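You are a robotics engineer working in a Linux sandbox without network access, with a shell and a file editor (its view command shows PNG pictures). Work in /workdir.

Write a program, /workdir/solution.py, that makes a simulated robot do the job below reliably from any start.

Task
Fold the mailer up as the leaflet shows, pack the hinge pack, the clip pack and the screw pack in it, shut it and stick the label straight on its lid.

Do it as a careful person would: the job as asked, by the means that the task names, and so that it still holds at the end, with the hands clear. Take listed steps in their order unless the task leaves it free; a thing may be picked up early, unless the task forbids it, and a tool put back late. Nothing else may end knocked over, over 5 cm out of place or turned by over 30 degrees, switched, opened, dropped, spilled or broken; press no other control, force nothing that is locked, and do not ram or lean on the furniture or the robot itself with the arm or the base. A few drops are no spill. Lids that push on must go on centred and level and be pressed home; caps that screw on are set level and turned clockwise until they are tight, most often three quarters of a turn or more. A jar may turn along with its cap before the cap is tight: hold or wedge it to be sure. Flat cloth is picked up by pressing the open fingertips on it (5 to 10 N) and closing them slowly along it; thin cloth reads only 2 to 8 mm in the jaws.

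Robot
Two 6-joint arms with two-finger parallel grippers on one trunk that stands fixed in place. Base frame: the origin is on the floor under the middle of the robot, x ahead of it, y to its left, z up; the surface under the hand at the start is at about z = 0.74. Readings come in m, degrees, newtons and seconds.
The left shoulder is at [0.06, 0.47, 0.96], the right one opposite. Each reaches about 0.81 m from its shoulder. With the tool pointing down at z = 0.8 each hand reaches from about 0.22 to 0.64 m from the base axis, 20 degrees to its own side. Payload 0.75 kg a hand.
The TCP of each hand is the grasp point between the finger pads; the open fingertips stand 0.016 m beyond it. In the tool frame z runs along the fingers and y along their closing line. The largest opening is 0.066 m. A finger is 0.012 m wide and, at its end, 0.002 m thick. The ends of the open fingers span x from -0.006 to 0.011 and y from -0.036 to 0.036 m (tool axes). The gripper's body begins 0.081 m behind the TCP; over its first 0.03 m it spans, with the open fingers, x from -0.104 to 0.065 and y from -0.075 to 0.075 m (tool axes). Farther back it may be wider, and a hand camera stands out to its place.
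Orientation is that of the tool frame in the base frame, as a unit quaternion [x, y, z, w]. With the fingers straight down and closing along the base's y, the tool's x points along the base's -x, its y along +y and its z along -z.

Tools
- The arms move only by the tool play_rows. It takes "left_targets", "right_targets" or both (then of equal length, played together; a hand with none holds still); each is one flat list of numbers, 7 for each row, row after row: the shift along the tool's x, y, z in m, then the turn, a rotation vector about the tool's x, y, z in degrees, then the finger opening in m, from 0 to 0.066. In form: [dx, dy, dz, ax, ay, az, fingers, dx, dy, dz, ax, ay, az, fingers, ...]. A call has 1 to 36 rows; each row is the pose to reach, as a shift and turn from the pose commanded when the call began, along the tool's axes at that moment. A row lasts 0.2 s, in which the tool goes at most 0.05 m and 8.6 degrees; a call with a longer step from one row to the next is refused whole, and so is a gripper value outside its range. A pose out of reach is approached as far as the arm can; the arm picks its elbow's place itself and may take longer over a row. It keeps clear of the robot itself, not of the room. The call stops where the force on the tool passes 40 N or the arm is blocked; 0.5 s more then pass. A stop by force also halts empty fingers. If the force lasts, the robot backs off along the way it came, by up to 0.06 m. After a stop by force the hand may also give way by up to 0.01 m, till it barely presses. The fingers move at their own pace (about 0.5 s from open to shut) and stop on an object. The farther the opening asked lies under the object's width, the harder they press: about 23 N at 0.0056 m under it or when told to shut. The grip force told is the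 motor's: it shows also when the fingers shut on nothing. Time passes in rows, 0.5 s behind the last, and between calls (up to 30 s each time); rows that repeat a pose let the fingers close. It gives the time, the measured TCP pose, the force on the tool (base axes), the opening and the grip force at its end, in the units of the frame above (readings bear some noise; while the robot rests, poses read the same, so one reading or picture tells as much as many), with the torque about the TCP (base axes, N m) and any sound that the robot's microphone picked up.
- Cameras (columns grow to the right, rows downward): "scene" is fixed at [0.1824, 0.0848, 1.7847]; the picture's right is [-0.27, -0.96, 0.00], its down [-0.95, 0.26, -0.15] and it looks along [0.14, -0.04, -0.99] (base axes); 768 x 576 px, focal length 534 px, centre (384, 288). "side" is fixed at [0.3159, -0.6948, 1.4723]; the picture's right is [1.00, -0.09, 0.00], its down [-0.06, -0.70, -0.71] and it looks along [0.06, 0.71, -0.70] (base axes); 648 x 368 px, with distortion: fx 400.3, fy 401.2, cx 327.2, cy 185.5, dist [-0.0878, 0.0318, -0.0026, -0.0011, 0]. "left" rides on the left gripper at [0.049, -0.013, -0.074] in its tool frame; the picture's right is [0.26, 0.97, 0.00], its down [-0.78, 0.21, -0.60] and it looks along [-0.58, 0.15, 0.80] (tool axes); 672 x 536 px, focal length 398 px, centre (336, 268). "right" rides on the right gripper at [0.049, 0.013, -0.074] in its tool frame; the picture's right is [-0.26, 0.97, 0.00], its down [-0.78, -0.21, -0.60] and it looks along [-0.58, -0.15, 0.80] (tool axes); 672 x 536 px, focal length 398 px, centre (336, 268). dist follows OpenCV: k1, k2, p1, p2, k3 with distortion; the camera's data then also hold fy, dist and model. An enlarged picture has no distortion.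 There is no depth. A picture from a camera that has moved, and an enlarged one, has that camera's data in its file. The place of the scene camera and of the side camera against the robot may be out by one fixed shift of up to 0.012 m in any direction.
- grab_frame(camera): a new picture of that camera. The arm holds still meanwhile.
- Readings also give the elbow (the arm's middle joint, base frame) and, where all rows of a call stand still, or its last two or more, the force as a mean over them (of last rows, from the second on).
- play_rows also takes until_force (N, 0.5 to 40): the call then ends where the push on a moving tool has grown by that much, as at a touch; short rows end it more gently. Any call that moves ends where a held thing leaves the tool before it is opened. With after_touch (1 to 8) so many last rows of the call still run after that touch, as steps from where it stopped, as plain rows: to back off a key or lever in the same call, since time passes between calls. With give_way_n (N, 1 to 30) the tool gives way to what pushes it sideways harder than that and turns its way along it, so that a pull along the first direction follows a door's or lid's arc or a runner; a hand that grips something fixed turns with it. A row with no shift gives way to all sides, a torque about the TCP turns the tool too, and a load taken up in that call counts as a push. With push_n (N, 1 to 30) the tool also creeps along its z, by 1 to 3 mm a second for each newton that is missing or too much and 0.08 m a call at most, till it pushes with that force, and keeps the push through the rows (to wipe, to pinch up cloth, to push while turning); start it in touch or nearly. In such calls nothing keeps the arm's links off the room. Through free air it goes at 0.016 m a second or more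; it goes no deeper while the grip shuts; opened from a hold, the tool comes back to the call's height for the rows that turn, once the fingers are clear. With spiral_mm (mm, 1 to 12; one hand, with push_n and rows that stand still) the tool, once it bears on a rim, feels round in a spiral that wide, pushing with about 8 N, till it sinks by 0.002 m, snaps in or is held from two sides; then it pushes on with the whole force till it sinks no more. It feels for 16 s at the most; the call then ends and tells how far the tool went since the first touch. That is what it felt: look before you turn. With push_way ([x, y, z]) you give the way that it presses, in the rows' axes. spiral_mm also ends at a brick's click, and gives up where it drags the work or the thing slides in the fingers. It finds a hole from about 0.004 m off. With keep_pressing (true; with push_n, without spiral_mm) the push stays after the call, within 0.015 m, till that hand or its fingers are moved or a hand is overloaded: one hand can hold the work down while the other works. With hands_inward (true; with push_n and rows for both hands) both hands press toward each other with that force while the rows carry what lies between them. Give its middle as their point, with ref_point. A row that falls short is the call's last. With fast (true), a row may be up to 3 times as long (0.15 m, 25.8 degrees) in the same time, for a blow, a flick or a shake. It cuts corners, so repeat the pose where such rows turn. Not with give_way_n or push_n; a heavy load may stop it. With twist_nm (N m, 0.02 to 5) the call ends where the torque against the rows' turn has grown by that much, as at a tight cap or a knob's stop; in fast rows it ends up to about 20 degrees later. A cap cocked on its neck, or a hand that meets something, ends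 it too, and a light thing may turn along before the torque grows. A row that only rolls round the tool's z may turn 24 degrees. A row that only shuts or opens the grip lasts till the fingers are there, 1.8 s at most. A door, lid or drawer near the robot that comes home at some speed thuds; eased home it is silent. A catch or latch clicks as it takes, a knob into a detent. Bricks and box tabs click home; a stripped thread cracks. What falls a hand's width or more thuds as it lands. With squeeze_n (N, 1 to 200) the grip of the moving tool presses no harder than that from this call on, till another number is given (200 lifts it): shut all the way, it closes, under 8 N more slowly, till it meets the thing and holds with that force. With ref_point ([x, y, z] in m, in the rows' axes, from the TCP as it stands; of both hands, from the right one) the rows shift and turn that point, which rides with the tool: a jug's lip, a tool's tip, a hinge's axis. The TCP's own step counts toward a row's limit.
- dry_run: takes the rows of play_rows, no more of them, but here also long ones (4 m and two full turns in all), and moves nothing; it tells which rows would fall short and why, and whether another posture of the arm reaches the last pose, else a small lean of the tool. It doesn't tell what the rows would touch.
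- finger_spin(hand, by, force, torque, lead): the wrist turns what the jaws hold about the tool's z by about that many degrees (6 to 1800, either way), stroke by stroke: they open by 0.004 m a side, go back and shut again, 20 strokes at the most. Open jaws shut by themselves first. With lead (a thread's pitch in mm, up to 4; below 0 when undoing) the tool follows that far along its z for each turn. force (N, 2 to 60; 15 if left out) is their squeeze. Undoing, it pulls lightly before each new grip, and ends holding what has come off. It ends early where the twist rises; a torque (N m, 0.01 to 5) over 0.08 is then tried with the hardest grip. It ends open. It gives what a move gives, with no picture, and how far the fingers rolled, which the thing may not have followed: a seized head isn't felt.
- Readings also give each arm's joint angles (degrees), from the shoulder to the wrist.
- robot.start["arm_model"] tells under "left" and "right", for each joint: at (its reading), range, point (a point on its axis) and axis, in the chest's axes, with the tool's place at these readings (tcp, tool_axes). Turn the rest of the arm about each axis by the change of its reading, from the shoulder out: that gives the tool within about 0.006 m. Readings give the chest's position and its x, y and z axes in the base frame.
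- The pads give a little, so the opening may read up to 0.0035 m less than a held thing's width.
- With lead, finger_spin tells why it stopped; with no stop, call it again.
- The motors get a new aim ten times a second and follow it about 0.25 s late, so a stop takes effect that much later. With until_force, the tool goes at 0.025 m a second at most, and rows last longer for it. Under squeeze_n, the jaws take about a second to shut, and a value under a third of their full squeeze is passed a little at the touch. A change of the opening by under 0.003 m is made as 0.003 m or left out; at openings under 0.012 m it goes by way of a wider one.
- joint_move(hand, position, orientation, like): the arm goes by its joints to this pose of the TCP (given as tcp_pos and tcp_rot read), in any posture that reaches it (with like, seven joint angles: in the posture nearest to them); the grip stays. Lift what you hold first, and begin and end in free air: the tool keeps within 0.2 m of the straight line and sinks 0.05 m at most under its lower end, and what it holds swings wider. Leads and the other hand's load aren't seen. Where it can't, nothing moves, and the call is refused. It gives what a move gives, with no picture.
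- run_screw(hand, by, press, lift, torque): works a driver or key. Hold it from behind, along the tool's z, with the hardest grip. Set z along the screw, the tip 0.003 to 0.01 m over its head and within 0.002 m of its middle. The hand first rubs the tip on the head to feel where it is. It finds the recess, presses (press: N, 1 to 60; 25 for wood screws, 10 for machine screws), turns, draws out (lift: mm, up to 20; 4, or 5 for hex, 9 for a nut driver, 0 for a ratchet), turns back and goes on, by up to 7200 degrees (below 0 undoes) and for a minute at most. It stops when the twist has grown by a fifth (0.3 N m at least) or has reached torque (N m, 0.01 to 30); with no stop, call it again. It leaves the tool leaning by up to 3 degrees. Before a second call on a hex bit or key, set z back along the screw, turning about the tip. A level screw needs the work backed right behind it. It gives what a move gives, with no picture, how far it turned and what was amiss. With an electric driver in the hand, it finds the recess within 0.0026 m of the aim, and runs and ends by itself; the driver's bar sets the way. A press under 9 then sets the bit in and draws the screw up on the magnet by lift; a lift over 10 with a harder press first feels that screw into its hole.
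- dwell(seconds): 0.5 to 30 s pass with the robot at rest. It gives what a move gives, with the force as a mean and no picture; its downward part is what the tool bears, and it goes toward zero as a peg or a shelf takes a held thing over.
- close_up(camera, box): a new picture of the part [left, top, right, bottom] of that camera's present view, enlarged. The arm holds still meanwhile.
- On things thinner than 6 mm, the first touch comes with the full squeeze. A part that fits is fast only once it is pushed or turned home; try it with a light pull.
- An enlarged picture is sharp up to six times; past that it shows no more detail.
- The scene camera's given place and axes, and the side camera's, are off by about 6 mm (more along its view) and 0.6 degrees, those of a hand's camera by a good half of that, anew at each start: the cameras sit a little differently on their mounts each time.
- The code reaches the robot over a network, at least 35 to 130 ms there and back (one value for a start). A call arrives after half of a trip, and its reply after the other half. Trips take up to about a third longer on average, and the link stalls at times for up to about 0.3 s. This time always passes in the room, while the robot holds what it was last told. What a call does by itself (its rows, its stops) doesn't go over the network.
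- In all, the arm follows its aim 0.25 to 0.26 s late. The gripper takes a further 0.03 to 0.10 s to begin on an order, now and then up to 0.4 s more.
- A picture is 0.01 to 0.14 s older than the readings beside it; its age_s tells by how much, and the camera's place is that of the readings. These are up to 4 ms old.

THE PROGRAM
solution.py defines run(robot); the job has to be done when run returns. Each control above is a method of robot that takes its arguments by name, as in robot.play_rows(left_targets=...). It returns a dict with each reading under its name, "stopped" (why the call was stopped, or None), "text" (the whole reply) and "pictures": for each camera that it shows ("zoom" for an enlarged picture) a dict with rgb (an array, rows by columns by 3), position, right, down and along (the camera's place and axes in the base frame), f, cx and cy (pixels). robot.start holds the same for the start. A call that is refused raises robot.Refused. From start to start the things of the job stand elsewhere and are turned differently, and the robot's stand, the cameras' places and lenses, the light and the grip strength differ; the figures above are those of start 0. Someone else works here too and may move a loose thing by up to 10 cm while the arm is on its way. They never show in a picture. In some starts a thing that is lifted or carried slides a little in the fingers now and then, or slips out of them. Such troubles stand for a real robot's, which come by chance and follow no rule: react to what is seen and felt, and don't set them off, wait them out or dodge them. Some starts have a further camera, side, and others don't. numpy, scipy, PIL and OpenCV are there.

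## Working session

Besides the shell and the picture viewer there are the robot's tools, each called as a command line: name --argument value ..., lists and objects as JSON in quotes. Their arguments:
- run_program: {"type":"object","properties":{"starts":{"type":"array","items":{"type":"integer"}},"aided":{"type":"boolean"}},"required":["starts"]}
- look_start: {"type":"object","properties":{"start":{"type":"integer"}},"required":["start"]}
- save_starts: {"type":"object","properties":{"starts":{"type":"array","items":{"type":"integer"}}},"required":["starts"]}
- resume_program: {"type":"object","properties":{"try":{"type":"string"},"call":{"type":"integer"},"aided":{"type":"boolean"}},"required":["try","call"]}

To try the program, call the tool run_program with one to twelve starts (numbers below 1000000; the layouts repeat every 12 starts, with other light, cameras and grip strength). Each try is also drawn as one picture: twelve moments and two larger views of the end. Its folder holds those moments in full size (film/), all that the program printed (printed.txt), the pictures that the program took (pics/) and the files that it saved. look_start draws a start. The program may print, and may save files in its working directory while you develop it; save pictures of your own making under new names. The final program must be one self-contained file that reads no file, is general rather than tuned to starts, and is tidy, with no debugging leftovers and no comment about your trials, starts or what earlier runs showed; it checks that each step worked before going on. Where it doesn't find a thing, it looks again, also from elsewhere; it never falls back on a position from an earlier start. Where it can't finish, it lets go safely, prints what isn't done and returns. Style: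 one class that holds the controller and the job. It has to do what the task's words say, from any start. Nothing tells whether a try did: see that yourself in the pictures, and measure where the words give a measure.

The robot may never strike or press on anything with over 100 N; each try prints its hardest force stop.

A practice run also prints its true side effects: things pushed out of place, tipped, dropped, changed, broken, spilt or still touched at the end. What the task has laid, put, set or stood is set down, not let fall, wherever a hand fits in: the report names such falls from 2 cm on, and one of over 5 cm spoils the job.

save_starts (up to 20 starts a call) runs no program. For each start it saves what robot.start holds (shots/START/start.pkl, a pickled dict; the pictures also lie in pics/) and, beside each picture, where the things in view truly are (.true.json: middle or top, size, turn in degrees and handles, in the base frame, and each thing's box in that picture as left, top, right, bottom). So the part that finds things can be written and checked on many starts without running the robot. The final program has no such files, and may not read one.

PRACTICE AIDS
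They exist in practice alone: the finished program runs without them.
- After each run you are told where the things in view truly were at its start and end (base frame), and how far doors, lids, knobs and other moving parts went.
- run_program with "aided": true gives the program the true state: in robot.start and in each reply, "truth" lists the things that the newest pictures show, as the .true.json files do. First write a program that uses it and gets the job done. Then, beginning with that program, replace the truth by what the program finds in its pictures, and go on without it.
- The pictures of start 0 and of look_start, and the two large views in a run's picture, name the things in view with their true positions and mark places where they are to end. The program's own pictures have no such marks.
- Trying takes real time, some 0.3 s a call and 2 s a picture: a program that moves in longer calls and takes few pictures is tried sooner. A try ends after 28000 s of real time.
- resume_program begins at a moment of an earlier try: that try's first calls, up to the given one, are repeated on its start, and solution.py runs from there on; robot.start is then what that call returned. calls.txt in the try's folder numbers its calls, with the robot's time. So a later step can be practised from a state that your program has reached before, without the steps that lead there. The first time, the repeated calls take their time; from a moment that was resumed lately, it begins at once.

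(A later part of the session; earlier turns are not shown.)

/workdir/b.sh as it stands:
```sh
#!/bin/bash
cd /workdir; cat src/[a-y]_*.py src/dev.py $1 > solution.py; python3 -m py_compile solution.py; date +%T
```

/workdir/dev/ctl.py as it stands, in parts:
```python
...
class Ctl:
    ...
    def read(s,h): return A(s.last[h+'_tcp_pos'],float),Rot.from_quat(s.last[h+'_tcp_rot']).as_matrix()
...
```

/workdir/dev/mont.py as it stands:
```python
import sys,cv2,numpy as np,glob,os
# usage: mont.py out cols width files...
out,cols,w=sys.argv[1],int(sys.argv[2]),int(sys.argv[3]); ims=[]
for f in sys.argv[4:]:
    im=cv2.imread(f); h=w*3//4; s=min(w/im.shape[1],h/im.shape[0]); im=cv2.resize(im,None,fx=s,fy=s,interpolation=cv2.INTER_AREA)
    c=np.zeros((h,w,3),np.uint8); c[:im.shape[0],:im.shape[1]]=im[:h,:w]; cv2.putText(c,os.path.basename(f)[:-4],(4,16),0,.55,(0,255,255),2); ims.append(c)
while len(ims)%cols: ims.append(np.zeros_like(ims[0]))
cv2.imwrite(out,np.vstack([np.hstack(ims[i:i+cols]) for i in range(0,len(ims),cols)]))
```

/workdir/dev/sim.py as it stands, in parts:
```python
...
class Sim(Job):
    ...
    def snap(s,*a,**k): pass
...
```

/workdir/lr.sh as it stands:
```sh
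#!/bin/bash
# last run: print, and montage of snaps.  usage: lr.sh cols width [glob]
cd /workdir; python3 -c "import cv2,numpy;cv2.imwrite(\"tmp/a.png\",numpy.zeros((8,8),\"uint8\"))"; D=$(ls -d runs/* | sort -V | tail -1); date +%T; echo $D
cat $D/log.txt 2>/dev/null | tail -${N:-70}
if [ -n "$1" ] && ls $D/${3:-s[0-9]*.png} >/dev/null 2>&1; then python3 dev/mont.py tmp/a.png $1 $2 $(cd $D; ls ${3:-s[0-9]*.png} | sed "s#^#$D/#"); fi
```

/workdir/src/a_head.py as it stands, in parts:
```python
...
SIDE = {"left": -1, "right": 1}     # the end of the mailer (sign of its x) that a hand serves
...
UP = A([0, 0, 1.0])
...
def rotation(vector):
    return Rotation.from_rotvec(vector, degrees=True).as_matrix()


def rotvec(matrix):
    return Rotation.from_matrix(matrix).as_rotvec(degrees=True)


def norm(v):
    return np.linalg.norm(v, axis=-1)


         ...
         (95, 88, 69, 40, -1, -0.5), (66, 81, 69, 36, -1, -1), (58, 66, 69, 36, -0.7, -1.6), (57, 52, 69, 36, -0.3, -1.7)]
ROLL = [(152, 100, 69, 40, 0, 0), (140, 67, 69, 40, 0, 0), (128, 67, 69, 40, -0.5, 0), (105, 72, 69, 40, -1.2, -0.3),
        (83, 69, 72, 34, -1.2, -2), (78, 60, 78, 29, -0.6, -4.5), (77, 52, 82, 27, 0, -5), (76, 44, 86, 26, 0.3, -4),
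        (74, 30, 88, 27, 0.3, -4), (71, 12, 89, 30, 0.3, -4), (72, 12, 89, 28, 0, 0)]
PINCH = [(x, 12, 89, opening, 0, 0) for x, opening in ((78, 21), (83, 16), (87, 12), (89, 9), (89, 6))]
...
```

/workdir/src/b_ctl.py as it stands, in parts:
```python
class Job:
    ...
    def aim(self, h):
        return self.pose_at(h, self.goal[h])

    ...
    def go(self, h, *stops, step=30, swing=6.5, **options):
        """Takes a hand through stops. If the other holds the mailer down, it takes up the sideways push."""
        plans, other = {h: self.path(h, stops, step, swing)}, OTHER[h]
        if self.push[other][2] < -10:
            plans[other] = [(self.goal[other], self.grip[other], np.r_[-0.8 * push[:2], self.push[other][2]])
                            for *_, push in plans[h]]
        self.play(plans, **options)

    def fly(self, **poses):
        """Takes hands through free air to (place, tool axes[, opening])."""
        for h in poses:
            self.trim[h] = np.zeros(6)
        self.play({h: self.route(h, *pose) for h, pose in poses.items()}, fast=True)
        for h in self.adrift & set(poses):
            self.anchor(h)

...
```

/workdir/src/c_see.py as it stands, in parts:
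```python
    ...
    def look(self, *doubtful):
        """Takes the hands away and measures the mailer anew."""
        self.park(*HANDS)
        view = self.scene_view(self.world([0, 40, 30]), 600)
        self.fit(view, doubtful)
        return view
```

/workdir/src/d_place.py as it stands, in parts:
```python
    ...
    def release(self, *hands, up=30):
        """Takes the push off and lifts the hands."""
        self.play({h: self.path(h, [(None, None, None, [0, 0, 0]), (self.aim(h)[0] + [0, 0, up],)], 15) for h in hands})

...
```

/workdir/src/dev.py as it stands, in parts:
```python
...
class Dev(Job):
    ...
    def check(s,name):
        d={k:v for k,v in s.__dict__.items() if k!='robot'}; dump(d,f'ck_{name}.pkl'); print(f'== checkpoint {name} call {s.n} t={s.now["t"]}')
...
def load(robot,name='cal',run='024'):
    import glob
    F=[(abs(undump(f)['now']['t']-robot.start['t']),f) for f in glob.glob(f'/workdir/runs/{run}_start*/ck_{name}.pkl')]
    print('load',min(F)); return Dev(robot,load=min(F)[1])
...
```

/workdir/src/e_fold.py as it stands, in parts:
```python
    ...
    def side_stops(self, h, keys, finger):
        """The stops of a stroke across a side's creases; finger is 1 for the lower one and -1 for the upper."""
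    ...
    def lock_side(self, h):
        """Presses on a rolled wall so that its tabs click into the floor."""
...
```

View /workdir/runs/062_start4/film.png

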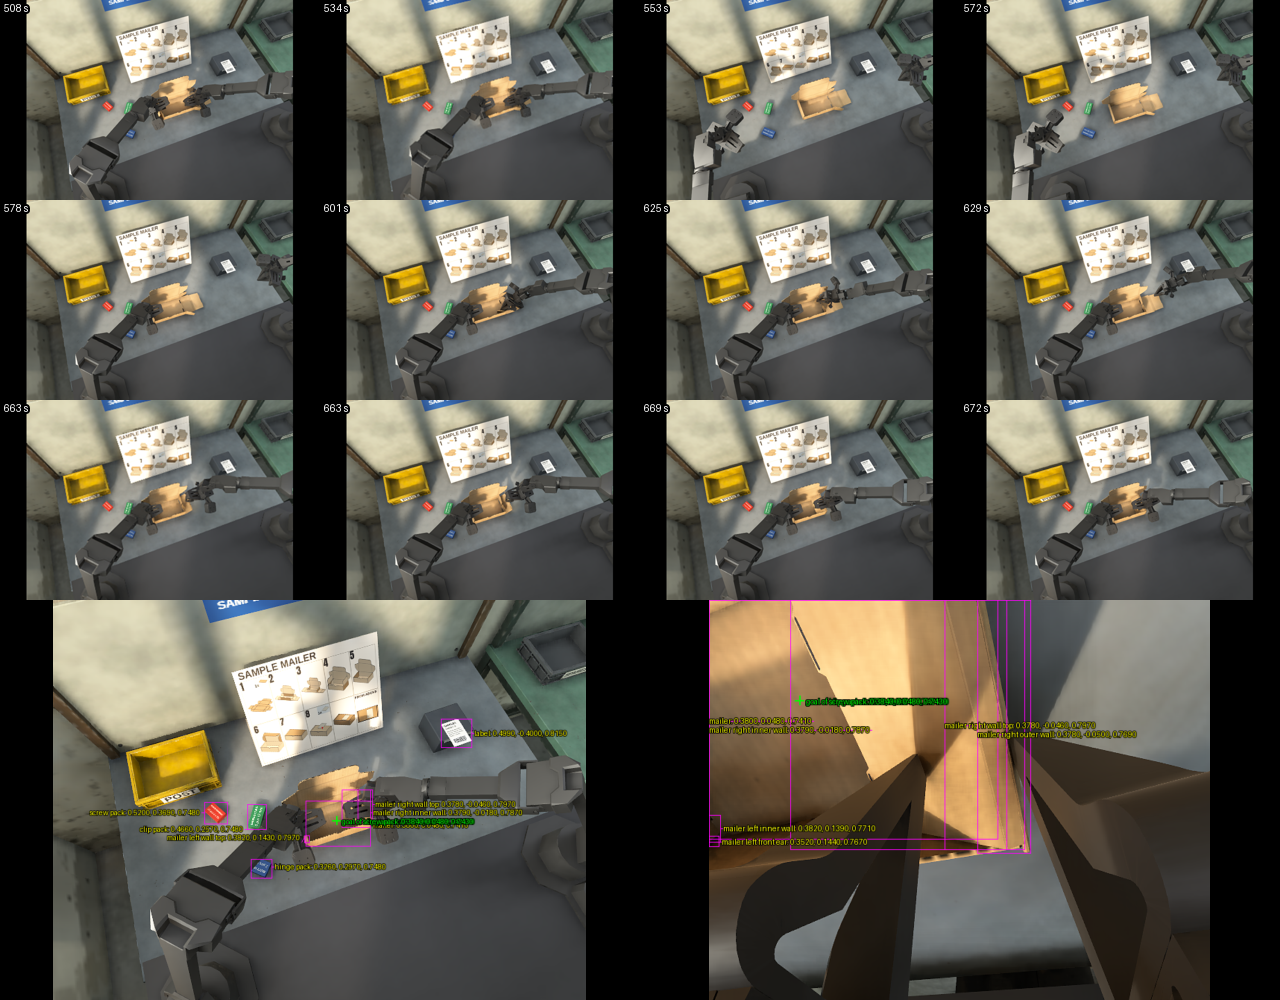

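```bash
cd /workdir; grep "##" runs/061_start4/log.txt | cut -c1-150; grep "##" runs/059_start4/log.txt | cut -c1-150 | head -30
cat > dev/e26.py <<'E'
def main(robot):
    j=load(robot,'raised','062'); s=self=j; h='right'
    j.trace=1
    stops = self.side_stops(h, ROLL, -1)
    self.fly(**{h: stops[0][:3]})
    self.go(h, stops[1], step=7); self.ang()
    for a,b in zip(stops[1:7],stops[2:8]):
        n=int(norm(a[0]-b[0])/8)+1
        for u in np.arange(1,n+1)/n:
            self.go(h,(a[0]+u*(b[0]-a[0]),a[1]@rotation(u*rotvec(a[1].T@b[1])),a[2]+u*(b[2]-a[2]),a[3]+u*(b[3]-a[3])),step=7)
            self.snap('r',cams=('right',))
E
./b.sh dev/e26.py
```

```text
  ##  box [-2.  3.  1.] -1 tilt 0  fw=88 Lbe=94 Lfe=90 Liw=38 Low=90 Lwt=94 Rbe=-12 Rfe=-27
  ##  box [-2.  3.  1.] -1 tilt 0  fw=88 Lbe=90 Lfe=89 Liw=58 Low=89 Lwt=97 Rbe=-12 Rfe=-27
  ##  box [-2.  3.  1.] -1 tilt 0  fw=88 Lbe=89 Lfe=89 Liw=62 Low=89 Lwt=98 Rbe=-12 Rfe=-27
  ##  box [-2.  3.  1.] -1 tilt 0  fw=88 Lbe=89 Lfe=89 Liw=60 Low=89 Lwt=97 Rbe=-12 Rfe=-27
  ##  box [-2.  3.  2.] -1 tilt 0  fw=88 Lbe=89 Lfe=89 Liw=78 Low=89 Lwt=87 Rbe=-12 Rfe=-27
  ##  box [-2.  3.  2.] -1 tilt 0  fw=88 Lbe=89 Lfe=89 Liw=92 Low=89 Lwt=77 Rbe=-12 Rfe=-27
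  ##  box [-2.  3.  2.] -1 tilt 0  fw=88 Lbe=89 Lfe=90 Liw=105 Low=90 Lwt=70 Rbe=-12 Rfe=-27
  ##  box [-2.  4.  3.] -1 tilt 1  fw=88 Lbe=90 Lfe=90 Liw=110 Low=90 Lwt=70 Rbe=-12 Rfe=-27 Row=1
  ##  box [-1.  4.  4.] -1 tilt 2  fw=88 Lbe=90 Lfe=90 Liw=111 Low=90 Lwt=69 Rbe=-12 Rfe=-27 Row=2
  ##  box [-1.  4.  4.] -1 tilt 2  fw=88 Lbe=90 Lfe=90 Liw=111 Low=90 Lwt=69 Rbe=-12 Rfe=-27 Row=2
  ##  box [-1.  4.  3.] -1 tilt 1  fw=88 Lbe=90 Lfe=90 Liw=110 Low=90 Lwt=70 Rbe=-12 Rfe=-27 Row=1
  ##  box [-1.  3.  1.] -1 tilt 0  fw=88 Lbe=90 Lfe=90 Liw=108 Low=90 Lwt=72 Rbe=-12 Rfe=-27 Row=1
  ##  box [-1.  3.  1.] -1 tilt 0  fw=88 Lbe=90 Lfe=90 Liw=107 Low=90 Lwt=73 Rbe=-12 Rfe=-27 Row=1
  ## let go box [-1.  3.  1.] -1 tilt 0  fw=88 Lfe=90 Liw=103 Llidwing=10 Low=90 Lwt=76 Rbe=-12 Rfe=-27 Row=1
  ##  box [-1.  3.  1.] -1 tilt 0  Lbe=90 Lfe=90 Liw=103 Llidwing=10 Low=90 Lwt=76 Rbe=-12 Rfe=-27 Row=1
  ##  box [-1.  3.  1.] -1 tilt 0  Lbe=89 Lfe=90 Liw=101 Llidwing=10 Low=90 Lwt=78 Rbe=-12 Rfe=-27 Row=1
  ##  box [-1.  3.  1.] -1 tilt 0  Lbe=89 Lfe=89 Liw=99 Llidwing=10 Low=90 Lwt=80 Rbe=-12 Rfe=-27 Row=1
  ##  box [-1.  3.  1.] -1 tilt 0  Lbe=89 Lfe=89 Liw=99 Llidwing=10 Low=90 Lwt=80 Rbe=-12 Rfe=-27 Row=1
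  ##  box [-1.  3.  1.] -1 tilt 0  Lbe=89 Lfe=89 Liw=99 Llidwing=10 Low=90 Lwt=80 Rbe=-12 Rfe=-27 Row=1
  ##  box [-1.  3.  1.] -1 tilt 0  Lbe=89 Lfe=89 Liw=99 Llidwing=10 Low=89 Lwt=80 Rbe=-12 Rfe=-27 Row=1
  ##  box [-1.  3.  1.] -1 tilt 0  fw=88 Lfe=90 Liw=99 Llidwing=10 Lwt=80 Rbe=-12 Rfe=-27 Row=1
  ## look box [-5.  3.  1.] 1 tilt 0  Lfe=90 Llidwing=10 Lwt=80 Rbe=-12 Rfe=-27 Row=1
  ##  box [-4.  3.  1.] 0 tilt 0  fw=81 Lbe=-12 Lfe=143 Rbe=-12 Rfe=-27
  ##  box [-4.  2.  1.] 0 tilt 0  bw=76 fw=81 Lbe=142 Lfe=84 Llidwing=11 Rfe=-27
  ##  box [-4. -0.  1.] 1 tilt 0  bw=93 fw=81 Lbe=84 Llidwing=11 lid=1 Rbe=-12 Rfe=-27
  ## after box [-4. -0.  1.] 1 tilt 0  bw=88 fw=81 Lbe=84 Llidwing=11 Rbe=-12 Rfe=-27
  ##  box [-4.  2.  1.] 1 tilt 0  bw=88 fw=92 Lbe=84 Lfe=84 Rbe=-12 Rfe=-27
  ## after box [-4.  2.  1.] 0 tilt 0  bw=88 fw=91 Lfe=84 lid=1 Rbe=-12 Rfe=-27
  ## cranked box [-4.  2.  1.] 1 tilt 0  fw=91 Lfe=84 Liw=-1 Lwt=9 Rbe=-12 Rfe=-27
  ## raised box [-2.  3.  1.] -1 tilt 0  fw=89 Lbe=90 Lfe=90 Liw=14 Low=90 Lwt=91 Rbe=-12 Rfe=-27
  ## rest box [-2.  3.  1.] -1 tilt 0  fw=89 Lfe=85 Liw=4 Llidwing=10 Lwt=52 Rbe=-12 Rfe=-27
  ##  box [-2.  3.  1.] -1 tilt 0  fw=88 Lbe=94 Lfe=90 Liw=36 Low=90 Lwt=98 Rbe=-12 Rfe=-27
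  ##  box [-2.  3.  1.] -1 tilt 0  fw=88 Lbe=90 Lfe=89 Liw=61 Low=89 Lwt=98 Rbe=-12 Rfe=-27
  ##  box [-2.  3.  1.] -1 tilt 0  fw=88 Lbe=89 Lfe=89 Liw=62 Low=89 Lwt=98 Rbe=-12 Rfe=-27
  ##  box [-2.  3.  1.] -1 tilt 0  fw=88 Lbe=89 Lfe=89 Liw=62 Low=89 Lwt=98 Rbe=-12 Rfe=-27
  ##  box [-2.  3.  1.] -1 tilt 0  fw=88 Lbe=89 Lfe=89 Liw=62 Low=89 Lwt=98 Rbe=-12 Rfe=-27
  ##  box [-2.  3.  1.] -1 tilt 0  fw=88 Lbe=89 Lfe=89 Liw=62 Low=89 Lwt=98 Rbe=-12 Rfe=-27
  ## look box [-5.  3.  1.] 1 tilt 0  Liw=35 Llidwing=10 Lwt=57 Rbe=-12 Rfe=-27
09:44:15
```

resume_program --try "062_start4" --call 434 --aided true

```text
start 4: the program ran to its end; ended at 681 s after 29 calls; force stops 0; side effects: pk mailer right side is still touched; pk mailer right inner is still touched; pk mailer left roll is still touched; picture: runs/063_start4/film.png
truly, at the start (base frame, m): mailer middle [0.445, 0.052, 0.741], turned 132.0 degrees; hinge pack middle [0.326, 0.297, 0.748], turned 48.0 degrees; mailer inside top [0.442, 0.049, 0.743], turned 132.0 degrees; clip pack middle [0.466, 0.257, 0.748], turned -32.0 degrees; screw pack middle [0.52, 0.369, 0.748], turned -151.0 degrees; label middle [0.499, -0.4, 0.815], turned -89.0 degrees; mailer right inner wall middle [0.32, 0.191, 0.741], turned to 0.0 degrees (shut 90.0, open 0.0); mailer right wall top middle [0.34, 0.169, 0.741], turned to 0.0 degrees (shut 90.0, open 0.0); mailer lid middle [0.324, -0.056, 0.741], turned to -0.0 degrees (shut 90.0, open 0.0); mailer right outer wall middle [0.361, 0.146, 0.741], turned to -0.0 degrees (shut 90.0, open 0.0); mailer back wall middle [0.384, -0.002, 0.741], turned to -0.0 degrees (shut 90.0, open 0.0); mailer right front ear middle [0.425, 0.194, 0.741],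 turned to -0.0 degrees (shut 90.0, open 0.0); mailer left lid wing middle [0.395, -0.136, 0.741], turned to 0.0 degrees (shut 90.0, open 0.0); mailer tuck flap middle [0.268, -0.107, 0.741], turned to -0.0 degrees (shut 90.0, open 0.0); mailer left back ear middle [0.464, -0.09, 0.741], turned to 0.0 degrees (shut 90.0, open 0.0); mailer right lid wing middle [0.252, 0.023, 0.741], turned to 0.0 degrees (shut 90.0, open 0.0)
truly, at the end (base frame, m): mailer middle [0.379, 0.048, 0.741], turned -91.0 degrees; hinge pack middle [0.326, 0.297, 0.748], turned 48.0 degrees; mailer inside top [0.383, 0.048, 0.743], turned -91.0 degrees; clip pack middle [0.466, 0.257, 0.748], turned -32.0 degrees; screw pack middle [0.52, 0.369, 0.748], turned -151.0 degrees; label middle [0.499, -0.4, 0.815], turned -89.0 degrees; mailer left wall top middle [0.381, 0.142, 0.797], turned to 80.7 degrees (shut 90.0, open 0.0); mailer right wall top middle [0.377, -0.049, 0.796], turned to 91.7 degrees (shut 90.0, open 0.0); mailer right inner wall middle [0.378, -0.02, 0.79], turned to 14.6 degrees (shut 90.0, open 0.0); mailer right front ear middle [0.345, -0.036, 0.767], turned to 117.1 degrees (shut 90.0, open 0.0); mailer right outer wall middle [0.377, -0.052, 0.769], turned to 88.0 degrees (shut 90.0, open 0.0); mailer left inner wall middle [0.381, 0.139, 0.77], turned to 98.4 degrees (shut 90.0, open 0.0); mailer left front ear middle [0.352, 0.143, 0.767], turned to 90.0 degrees (shut 90.0, open 0.0); mailer left outer wall middle [0.381, 0.146, 0.769], turned to 90.4 degrees (shut 90.0, open 0.0); mailer right back ear middle [0.408, -0.048, 0.768], turned to 89.3 degrees (shut 90.0, open 0.0); mailer left lid wing middle [0.434, 0.153, 0.85], turned to 10.0 degrees (shut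 90.0, open 0.0)
truly, parts that move: mailer right inner wall turns from 90 (shut) to 0 (open) degrees: 0 at the start, 0 to 17 on the way, 14.6 at the end; mailer right wall top turns from 90 (shut) to 0 (open) degrees: 0 at the start, -0.1 to 93.7 on the way, 91.7 at the end; mailer lid turns from 90 (shut) to 0 (open) degrees: -0 at the start, -0.3 to -0 on the way, -0.1 at the end; mailer right outer wall turns from 90 (shut) to 0 (open) degrees: -0 at the start, -0 to 88 on the way, 88 at the end; mailer back wall turns from 90 (shut) to 0 (open) degrees: -0 at the start, -0 to 89 on the way, 89 at the end; mailer right front ear turns from 90 (shut) to 0 (open) degrees: -0 at the start, -27.3 to 163 on the way, 117.1 at the end; mailer left lid wing turns from 90 (shut) to 0 (open) degrees: 0 at the start, 0 to 10 on the way, 10 at the end; mailer tuck flap turns from 90 (shut) to 0 (open) degrees: -0 at the start, -0 to 0.1 on the way, 0.1 at the end
```

```bash
cd /workdir; N=90 ./lr.sh 4 400 | cut -c1-170
```

```text
09:47:42
runs/063_start4
load (0.10000000000002274, '/workdir/runs/062_start4/ck_raised.pkl')
   436 t=665.9 l p=[-98.7 -14.7  58.2] e=[-4.2 -0.7 -0.3] F=[ -0.  -0. -18.] op=0 | r p=[159.7 -16.9  58.7] e=[ 1.1 -0.6 -1.1] F=[0. 0. 0.] op=40
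  ##  box [-9.  2.  2.] 1 tilt 0  fw=88 Llidwing=10 Low=90 Lwt=81 Rbe=89 Rfe=91 Riw=6 Row=47 Rwt=53
   438 t=666.7 l p=[-98.7 -14.7  58.2] e=[-4.2 -0.7 -0.3] F=[  0.2  -0.  -18. ] op=0 | r p=[153.2 -17.7  58.9] e=[ 0.6 -1.3 -1. ] F=[-0.2  0.   0. ] op=40
  ## r box [-9.  2.  2.] 1 tilt 0  fw=88 Lfe=90 Liw=98 Llidwing=10 Low=90 Lwt=81 Rbe=89 Rfe=91 Riw=6 Row=47 Rwt=53
   440 t=667.6 l p=[-98.8 -14.7  58.1] e=[-4.3 -0.7 -0.4] F=[  0.4  -0.  -18. ] op=0 | r p=[147.  -18.   58.6] e=[ 0.3 -1.6 -1.2] F=[-0.5  0.   0. ] op=40
  ## r box [-9.  2.  1.] 1 tilt 0  Lfe=90 Liw=98 Llidwing=10 Low=90 Lwt=81 Rbe=89 Rfe=91 Riw=6 Row=48 Rwt=53
   442 t=668.6 l p=[-98.6 -14.8  58.2] e=[-4.1 -0.8 -0.3] F=[  0.6  -0.  -18. ] op=0 | r p=[138.1 -17.9  60.7] e=[-0.9 -1.6 -0.8] F=[-0.7  0.  -0.1] op=40
  ## r box [-9.  2.  1.] 1 tilt 0  Lfe=90 Liw=98 Llidwing=10 Low=90 Lwt=81 Rbe=89 Rfe=91 Riw=6 Row=54 Rwt=57
   444 t=669.7 l p=[-98.6 -14.7  58.1] e=[-4.1 -0.7 -0.4] F=[  0.8  -0.  -18. ] op=0 | r p=[130.6 -18.3  62.5] e=[-0.8 -1.9 -0.7] F=[-1.   0.  -0.2] op=40
  ## r box [-9.  2.  1.] 1 tilt 0  Lfe=90 Liw=98 Llidwing=10 Low=90 Lwt=81 Rbe=89 Rfe=91 Riw=6 Row=61 Rwt=57
   446 t=670.7 l p=[-98.6 -14.7  58.1] e=[-4.1 -0.7 -0.4] F=[  1.  -0. -18.] op=0 | r p=[123.  -18.5  63.8] e=[-0.6 -2.1 -1.1] F=[-1.2  0.  -0.3] op=40
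  ## r box [-9.  2.  2.] 1 tilt 0  Lfe=90 Liw=98 Llidwing=10 Low=90 Lwt=81 Rbe=89 Rfe=91 Riw=6 Row=66 Rwt=57
   448 t=671.6 l p=[-98.5 -14.7  58.1] e=[-4.  -0.7 -0.4] F=[  1.  -0. -18.] op=0 | r p=[117.3 -18.7  64.4] e=[-0.2 -2.3 -0.2] F=[-1.2  0.  -0.7] op=40
  ## r box [-9.  2.  1.] 1 tilt 0  Lfe=90 Liw=98 Llidwing=10 Low=90 Lwt=81 Rbe=89 Rfe=91 Riw=6 Row=71 Rwt=58
   450 t=673.0 l p=[-98.5 -14.7  58.1] e=[-4.  -0.7 -0.4] F=[  1.  -0. -18.] op=0 | r p=[111.2 -18.5  63.5] e=[-0.2 -2.1 -0.8] F=[-1.2  0.  -1.2] op=37
  ## r box [-9.  2.  1.] 1 tilt 0  Lfe=90 Liw=98 Llidwing=10 Low=90 Lwt=81 Rbe=89 Rfe=91 Riw=6 Row=73 Rwt=63
   452 t=673.9 l p=[-98.5 -14.7  58.1] e=[-4.  -0.7 -0.4] F=[  1.  -0. -18.] op=0 | r p=[106.1 -18.9  62.8] e=[ 0.8 -2.4 -1.3] F=[-1.2  0.  -1.6] op=37
  ## r box [-9.  2.  1.] 1 tilt 0  Lfe=90 Liw=98 Llidwing=10 Low=90 Lwt=81 Rbe=89 Rfe=91 Riw=6 Row=77 Rwt=64
   454 t=675.2 l p=[-98.5 -14.7  58.1] e=[-4.  -0.7 -0.4] F=[  1.  -0. -18.] op=0 | r p=[ 99.5 -18.9  61.4] e=[ 0.4 -2.4 -2.4] F=[-1.2  0.  -2. ] op=34
  ## r box [-9.  2.  1.] 1 tilt 0  Lfe=90 Liw=98 Llidwing=10 Low=90 Lwt=81 Rbe=89 Rfe=91 Riw=7 Row=81 Rwt=68
   456 t=676.6 l p=[-98.5 -14.7  58.1] e=[-4.  -0.7 -0.4] F=[  0.7  -0.  -18. ] op=0 | r p=[ 96.7 -19.   57.2] e=[ 1.  -2.4 -3.2] F=[-0.9  0.  -3.2] op=31
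  ## r box [-9.  2.  1.] 1 tilt 0  Lfe=90 Liw=98 Llidwing=10 Low=90 Lwt=81 Rbe=89 Rfe=91 Riw=8 Row=80 Rwt=80
   458 t=678.1 l p=[-98.5 -14.7  58.1] e=[-4.  -0.7 -0.4] F=[  0.5  -0.  -18. ] op=0 | r p=[ 94.5 -19.3  52.5] e=[ 2.3 -2.6 -4.5] F=[-0.6  0.  -4.5] op=28
  ## r box [-9.  2.  1.] 1 tilt 0  Lfe=90 Liw=98 Llidwing=10 Low=90 Lwt=81 Rbe=89 Rfe=91 Riw=10 Row=80 Rwt=94
   460 t=679.1 l p=[-98.5 -14.6  58. ] e=[-4.  -0.6 -0.5] F=[ -0.  -0. -18.] op=0 | r p=[ 92.5 -19.1  51.7] e=[ 2.1 -2.2  1.5] F=[ 0.  0. -5.] op=28
  ## r box [-9.  2.  1.] 1 tilt 0  Lfe=90 Liw=98 Llidwing=10 Low=90 Lwt=81 Rbe=89 Rfe=104 Riw=17 Row=82 Rwt=91
   462 t=680.7 l p=[-98.5 -14.6  58. ] e=[-4.  -0.6 -0.5] F=[ -0.2  -0.  -18. ] op=0 | r p=[ 86.  -19.3  50.7] e=[-3.  -2.4  7.6] F=[ 0.3  0.  -4. ] op=25
  ## r box [-9.  2.  1.] 1 tilt 0  Lfe=90 Liw=98 Llidwing=10 Low=90 Lwt=81 Rbe=89 Rfe=117 Riw=15 Row=88 Rwt=92
```

```bash
cd /workdir; python3 - <<'E'
p='src/a_head.py'; s=open(p).read()
old=s[s.index("ROLL = ["):s.index("PINCH =")]
new='''ROLL = [(152, 100, 69, 46, 0, 0), (140, 67, 69, 46, 0, 0), (128, 67, 69, 46, -0.5, 0), (105, 72, 69, 46, -1.2, -0.3),
        (80, 69, 69, 46, -1.2, -0.8), (56, 65, 69, 46, -2.5, -1), (63, 57, 76, 37, -2.5, -2.5), (69, 51, 82, 30, -2.5, -4),
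        (70, 44, 86, 29, -2, -4), (70, 30, 88, 29, -1.5, -4), (70, 12, 89, 29, -0.5, -4), (71, 12, 89, 28, 0, 0)]
'''
s=s.replace(old,new); open(p,'w').write(s)
E
cat > dev/e26.py <<'E'
def main(robot):
    j=load(robot,'raised','062'); s=self=j; h='right'
    j.trace=1
    stops = self.side_stops(h, ROLL, -1)
    self.fly(**{h: stops[0][:3]})
    self.go(h, *stops[1:4], step=7); self.ang()
    for st in stops[4:]:
        self.go(h,st,step=5); self.ang()
    for stop in self.side_stops(h, PINCH, -1):
        self.go(h, stop, (None,), squeeze_n=20); self.ang()
    self.go(h, (None, None, 0), (None,), squeeze_n=5)
    self.go(h, (None, None, 0, -16 * UP), (None,), (None,))
    self.ang()
    self.go(h, (None, None, 30, 0 * UP), (None,), (self.aim(h)[0] + 70 * UP,))
    self.ang()
    self.folds.update({(name, SIDE[h]): 90.0 for name in ("front ear", "back ear", "outer", "top", "inner")})
    j.lock_side(h); j.trace=0
    j.release('left',up=80)
    j.look(); j.check('right')
E
./b.sh dev/e26.py
```

```text
09:48:23
```

resume_program --try "062_start4" --call 434 --aided true

```text
start 4: the program ran to its end; ended at 702 s after 43 calls; force stops 0; side effects: none; picture: runs/064_start4/film.png
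truly, at the start (base frame, m): mailer middle [0.445, 0.052, 0.741], turned 132.0 degrees; hinge pack middle [0.326, 0.297, 0.748], turned 48.0 degrees; mailer inside top [0.442, 0.049, 0.743], turned 132.0 degrees; clip pack middle [0.466, 0.257, 0.748], turned -32.0 degrees; screw pack middle [0.52, 0.369, 0.748], turned -151.0 degrees; label middle [0.499, -0.4, 0.815], turned -89.0 degrees; mailer right inner wall middle [0.32, 0.191, 0.741], turned to 0.0 degrees (shut 90.0, open 0.0); mailer right wall top middle [0.34, 0.169, 0.741], turned to 0.0 degrees (shut 90.0, open 0.0); mailer lid middle [0.324, -0.056, 0.741], turned to -0.0 degrees (shut 90.0, open 0.0); mailer right outer wall middle [0.361, 0.146, 0.741], turned to -0.0 degrees (shut 90.0, open 0.0); mailer back wall middle [0.384, -0.002, 0.741], turned to -0.0 degrees (shut 90.0, open 0.0); mailer right front ear middle [0.425, 0.194, 0.741], turned to -0.0 degrees (shut 90.0, open 0.0); mailer left lid wing middle [0.395, -0.136, 0.741], turned to 0.0 degrees (shut 90.0, open 0.0); mailer tuck flap middle [0.268, -0.107, 0.741], turned to -0.0 degrees (shut 90.0, open 0.0); mailer left back ear middle [0.464, -0.09, 0.741], turned to 0.0 degrees (shut 90.0, open 0.0); mailer right lid wing middle [0.252, 0.023, 0.741], turned to 0.0 degrees (shut 90.0, open 0.0)
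truly, at the end (base frame, m): mailer middle [0.38, 0.047, 0.741], turned -91.0 degrees; hinge pack middle [0.326, 0.297, 0.748], turned 48.0 degrees; mailer inside top [0.384, 0.047, 0.743], turned -91.0 degrees; clip pack middle [0.466, 0.257, 0.748], turned -32.0 degrees; screw pack middle [0.52, 0.369, 0.748], turned -151.0 degrees; label middle [0.499, -0.4, 0.815], turned -89.0 degrees; label feeder middle [0.539, -0.399, 0.777], turned -89.0 degrees; mailer left lid wing middle [0.433, 0.153, 0.85], turned to 10.0 degrees (shut 90.0, open 0.0); mailer left wall top middle [0.382, 0.142, 0.797], turned to 80.8 degrees (shut 90.0, open 0.0); mailer left front ear middle [0.351, 0.143, 0.768], turned to 89.5 degrees (shut 90.0, open 0.0); mailer left outer wall middle [0.382, 0.146, 0.769], turned to 89.5 degrees (shut 90.0, open 0.0); mailer left inner wall middle [0.381, 0.139, 0.771], turned to 98.4 degrees (shut 90.0, open 0.0); mailer right lid wing middle [0.434, -0.061, 0.85], turned to 0.1 degrees (shut 90.0, open 0.0); mailer tuck flap middle [0.436, 0.046, 0.925], turned to 0.1 degrees (shut 90.0, open 0.0); mailer right wall top middle [0.379, -0.048, 0.797], turned to 80.5 degrees (shut 90.0, open 0.0); mailer lid middle [0.436, 0.046, 0.849], turned to -0.1 degrees (shut 90.0, open 0.0)
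truly, parts that move: mailer right inner wall turns from 90 (shut) to 0 (open) degrees: 0 at the start, 0 to 109.2 on the way, 98.7 at the end; mailer right wall top turns from 90 (shut) to 0 (open) degrees: 0 at the start, 0 to 99.6 on the way, 80.5 at the end; mailer lid turns from 90 (shut) to 0 (open) degrees: -0 at the start, -0.1 to -0 on the way, -0.1 at the end; mailer right outer wall turns from 90 (shut) to 0 (open) degrees: -0 at the start, -0 to 90.5 on the way, 89.6 at the end; mailer back wall turns from 90 (shut) to 0 (open) degrees: -0 at the start, -0 to -0 on the way, -0 at the end; mailer right front ear turns from 90 (shut) to 0 (open) degrees: -0 at the start, -0 to 90.9 on the way, 89.5 at the end; mailer left lid wing turns from 90 (shut) to 0 (open) degrees: 0 at the start, 0 to 10 on the way, 10 at the end; mailer tuck flap turns from 90 (shut) to 0 (open) degrees: -0 at the start, -0 to 0.1 on the way, 0.1 at the end
```

```bash
cd /workdir; N=90 ./lr.sh 1 900 | sed 's/Lfe=90 Liw=9. Llidwing=10 Low=90 Lwt=8.//' | cut -c1-170
```

```text
09:50:06
runs/064_start4
load (0.10000000000002274, '/workdir/runs/062_start4/ck_raised.pkl')
   436 t=667.1 l p=[-98.6 -14.8  58.1] e=[-4.1 -0.8 -0.4] F=[  1.  -0. -18.] op=0 | r p=[125.3 -18.3  63.4] e=[-1.2 -2.  -0.4] F=[-1.2  0.  -0.3] op=46
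  ##  box [-9.  2.  2.] 1 tilt 0  Lbe=90  Rfe=91 Riw=6 Row=66 Rwt=59
   438 t=668.9 l p=[-98.7 -14.8  58.2] e=[-4.2 -0.8 -0.3] F=[  1.  -0. -18.] op=0 | r p=[100.4 -18.7  59.4] e=[-1.1 -2.5 -1.4] F=[-1.2  0.  -0.8] op=46
  ##  box [-9.  2.  1.] 1 tilt 0  Lbe=90 Lfe=90 Liw=98 Low=90 Lwt=81 Rbe=89 Rfe=91 Riw=6 Row=84 Rwt=65
   440 t=670.6 l p=[-98.5 -14.8  58.1] e=[-4.  -0.8 -0.4] F=[  2.  -0. -18.] op=0 | r p=[ 74.  -21.9  57.4] e=[-3.4 -5.6  0.6] F=[-2.5  0.  -1. ] op=46
  ##  box [-9.  2.  1.] 1 tilt 0  Lbe=90 Lfe=90 Liw=98 Low=90 Lwt=81 Rbe=90 Rfe=91 Riw=8 Row=90 Rwt=71
   442 t=671.8 l p=[-98.5 -14.8  58.1] e=[-4.  -0.8 -0.4] F=[  2.  -0. -18.] op=0 | r p=[ 77.5 -21.1  52.1] e=[-3.5 -4.5 -0.4] F=[-2.5  0.  -2.5] op=38
  ##  box [-9.  2.  1.] 1 tilt 0  Lbe=90 Lfe=90 Liw=98 Low=90 Lwt=81 Rbe=90 Rfe=91 Riw=9 Row=90 Rwt=80
   444 t=672.9 l p=[-98.5 -14.8  58.1] e=[-4.  -0.8 -0.4] F=[  2.  -0. -18.] op=0 | r p=[ 80.5 -21.1  48. ] e=[-3.3 -4.3 -0.9] F=[-2.5  0.  -4. ] op=31
  ##  box [-9.  2.  1.] 1 tilt 0  Lbe=90 Lfe=90 Liw=98 Low=90 Lwt=81 Rbe=90 Rfe=91 Riw=11 Row=90 Rwt=93
   446 t=673.9 l p=[-98.5 -14.8  58.1] e=[-4.  -0.8 -0.4] F=[  1.6  -0.  -18. ] op=0 | r p=[ 81.1 -20.9  43.2] e=[-3.4 -4.   0.2] F=[-2.  0. -4.] op=30
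  ##  box [-9.  2.  1.] 1 tilt 0  Lbe=90 Lfe=90 Liw=98 Low=90 Lwt=81 Rbe=90 Rfe=91 Riw=17 Row=90 Rwt=99
   448 t=675.7 l p=[-98.4 -14.7  58.1] e=[-3.9 -0.7 -0.4] F=[  1.2  -0.  -18. ] op=0 | r p=[ 82.1 -20.2  30.7] e=[-2.4 -3.2  1.2] F=[-1.5  0.  -4. ] op=28
  ##  box [-9.  2.  1.] 1 tilt 0  Lbe=90 Lfe=90 Liw=98 Low=90 Lwt=81 Rbe=90 Rfe=90 Riw=41 Row=90 Rwt=100
   450 t=677.3 l p=[-98.4 -14.7  58.1] e=[-3.9 -0.7 -0.4] F=[  0.4  -0.  -18. ] op=0 | r p=[ 82.8 -20.1  10.2] e=[-1.7 -3.2 -1.5] F=[-0.5  0.  -4. ] op=28
  ##  box [-9.  2.  1.] 1 tilt 0  Lbe=90 Lfe=90 Liw=98 Low=90 Lwt=81 Rbe=90 Rfe=90 Riw=58 Row=90 Rwt=99
   452 t=678.3 l p=[-98.4 -14.7  58.1] e=[-3.9 -0.7 -0.4] F=[ -0.  -0. -18.] op=0 | r p=[ 82.6 -20.1  10.3] e=[-2.4 -3.2 -1.4] F=[0. 0. 0.] op=28
  ##  box [-9.  2.  1.] 1 tilt 0  Lbe=90 Lfe=90 Liw=98 Low=90 Lwt=81 Rbe=90 Rfe=90 Riw=58 Row=90 Rwt=99
   454 t=679.5 l p=[-99.  -14.7  58.1] e=[-4.5 -0.7 -0.4] F=[ -0.  -0. -18.] op=0 | r p=[ 85.3 -19.8  12.9] e=[-3.2 -2.8  1.1] F=[0. 0. 0.] op=22
  ##  box [-9.  2.  3.] 1 tilt 1  Lbe=90 Lfe=90 Liw=98 Low=90 Lwt=81 Rbe=89 Rfe=89 Riw=74 Row=89 Rwt=90
   456 t=680.7 l p=[-99.  -14.5  58.1] e=[-4.5 -0.5 -0.4] F=[ -0.  -0. -18.] op=0 | r p=[ 87.5 -19.2  13.7] e=[-3.5 -2.2  1.8] F=[0. 0. 0.] op=18
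  ##  box [-8.  3.  3.] 1 tilt 1  Lbe=90 Lfe=90 Liw=98 Low=90 Lwt=81 Rbe=89 Rfe=89 Riw=90 Row=89 Rwt=79
   458 t=681.8 l p=[-98.9 -14.5  58.1] e=[-4.4 -0.5 -0.4] F=[ -0.  -0. -18.] op=0 | r p=[ 89.3 -18.8  13.3] e=[-3.7 -1.8  1.4] F=[0. 0. 0.] op=14
  ##  box [-8.  3.  2.] 1 tilt 1  Lbe=90 Lfe=90 Liw=98 Low=90 Lwt=81 Rbe=89 Rfe=89 Riw=101 Row=89 Rwt=72
   460 t=683.3 l p=[-98.8 -14.4  58.1] e=[-4.3 -0.4 -0.4] F=[ -0.  -0. -18.] op=0 | r p=[ 91.5 -18.2  12.4] e=[-2.  -1.2  0.5] F=[0. 0. 0.] op=10
  ##  box [-8.  3.  2.] 1 tilt 0  Lbe=90 Lfe=90 Liw=98 Low=90 Lwt=81 Rbe=90 Rfe=90 Riw=109 Row=90 Rwt=69
   462 t=684.4 l p=[-98.8 -14.4  58.1] e=[-4.3 -0.4 -0.4] F=[ -0.  -0. -18.] op=0 | r p=[ 92.3 -18.2  11.4] e=[ 0.3 -1.2 -0.6] F=[0. 0. 0.] op=9
  ##  box [-8.  3.  2.] 1 tilt 0  Lbe=90 Lfe=90 Liw=98 Low=90 Lwt=81 Rbe=90 Rfe=90 Riw=107 Row=90 Rwt=74
   464 t=685.4 l p=[-98.8 -14.4  58.1] e=[-4.3 -0.4 -0.4] F=[ -0.  -0. -18.] op=0 | r p=[ 92.3 -18.2  11.3] e=[ 0.3 -1.2 -0.6] F=[0. 0. 0.] op=9
TEXT 465 687.2 heard: click, click
   465 t=687.2 l p=[-98.8 -14.4  58.1] e=[-4.3 -0.4 -0.4] F=[ -0.  -0. -18.] op=0 | r p=[ 92.3 -19.1   6.5] e=[ 0.3 -2.1 -5.4] F=[  0.   0. -16.] op=9
  ##  box [-8.  3.  1.] 1 tilt 0  Lbe=90 Lfe=90 Liw=98 Low=90 Lwt=81 Rbe=90 Rfe=90 Riw=100 Row=90 Rwt=80
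   467 t=689.4 l p=[-98.8 -14.4  58.1] e=[-4.3 -0.4 -0.4] F=[ -0.  -0. -18.] op=0 | r p=[ 91.8 -17.4  80.7] e=[-0.2 -0.4 -1.3] F=[0. 0. 0.] op=30
  ##  box [-8.  3.  2.] 1 tilt 0  Lbe=90  Rfe=90 Riw=99 Row=90 Rwt=80
   469 t=691.2 l p=[-98.8 -14.4  58.1] e=[-4.3 -0.4 -0.4] F=[ -0.  -0. -18.] op=0 | r p=[ 92.5 -14.7  72. ] e=[-0.5 -0.7 -0. ] F=[0. 0. 0.] op=6
   470 t=691.9 l p=[-98.8 -14.4  58.1] e=[-4.3 -0.4 -0.4] F=[ -0.  -0. -18.] op=0 | r p=[ 92.8 -14.3  72.1] e=[-0.2 -0.3  0.1] F=[0. 0. 0.] op=0
   471 t=694.1 l p=[-98.9 -14.3  58.1] e=[-4.4 -0.3 -0.4] F=[ -0.  -0. -18.] op=0 | r p=[ 94.4 -15.4  56.4] e=[ 1.4 -1.4 -1.6] F=[  0.   0. -16.] op=0
  ##  box [-8.  3.  1.] 1 tilt 0  Lbe=90 Lfe=90 Liw=98 Low=90 Lwt=81 Rbe=90 Rfe=90 Riw=99 Row=90 Rwt=80
   473 t=696.3 l p=[-98.8 -14.4  58.1] e=[-4.3 -0.4 -0.4] F=[ -0.  -0. -18.] op=0 | r p=[ 94.2 -13.5 118.1] e=[1.2 0.5 0.1] F=[0. 0. 0.] op=0
  ## look box [-5.  2.  1.] 0 tilt 0  Lbe=90  Rwt=80
     fit 0.98 [378.2  42.4] -91.5 front=91 back=89 frontEL=89(90) frontER=90 backEL=89(90) backER=90 wingL=13(10) outerL=90(90) outerR=90 topL=90(81) topR=90(80) innerL=9
== checkpoint right call 477 t=701.5
```

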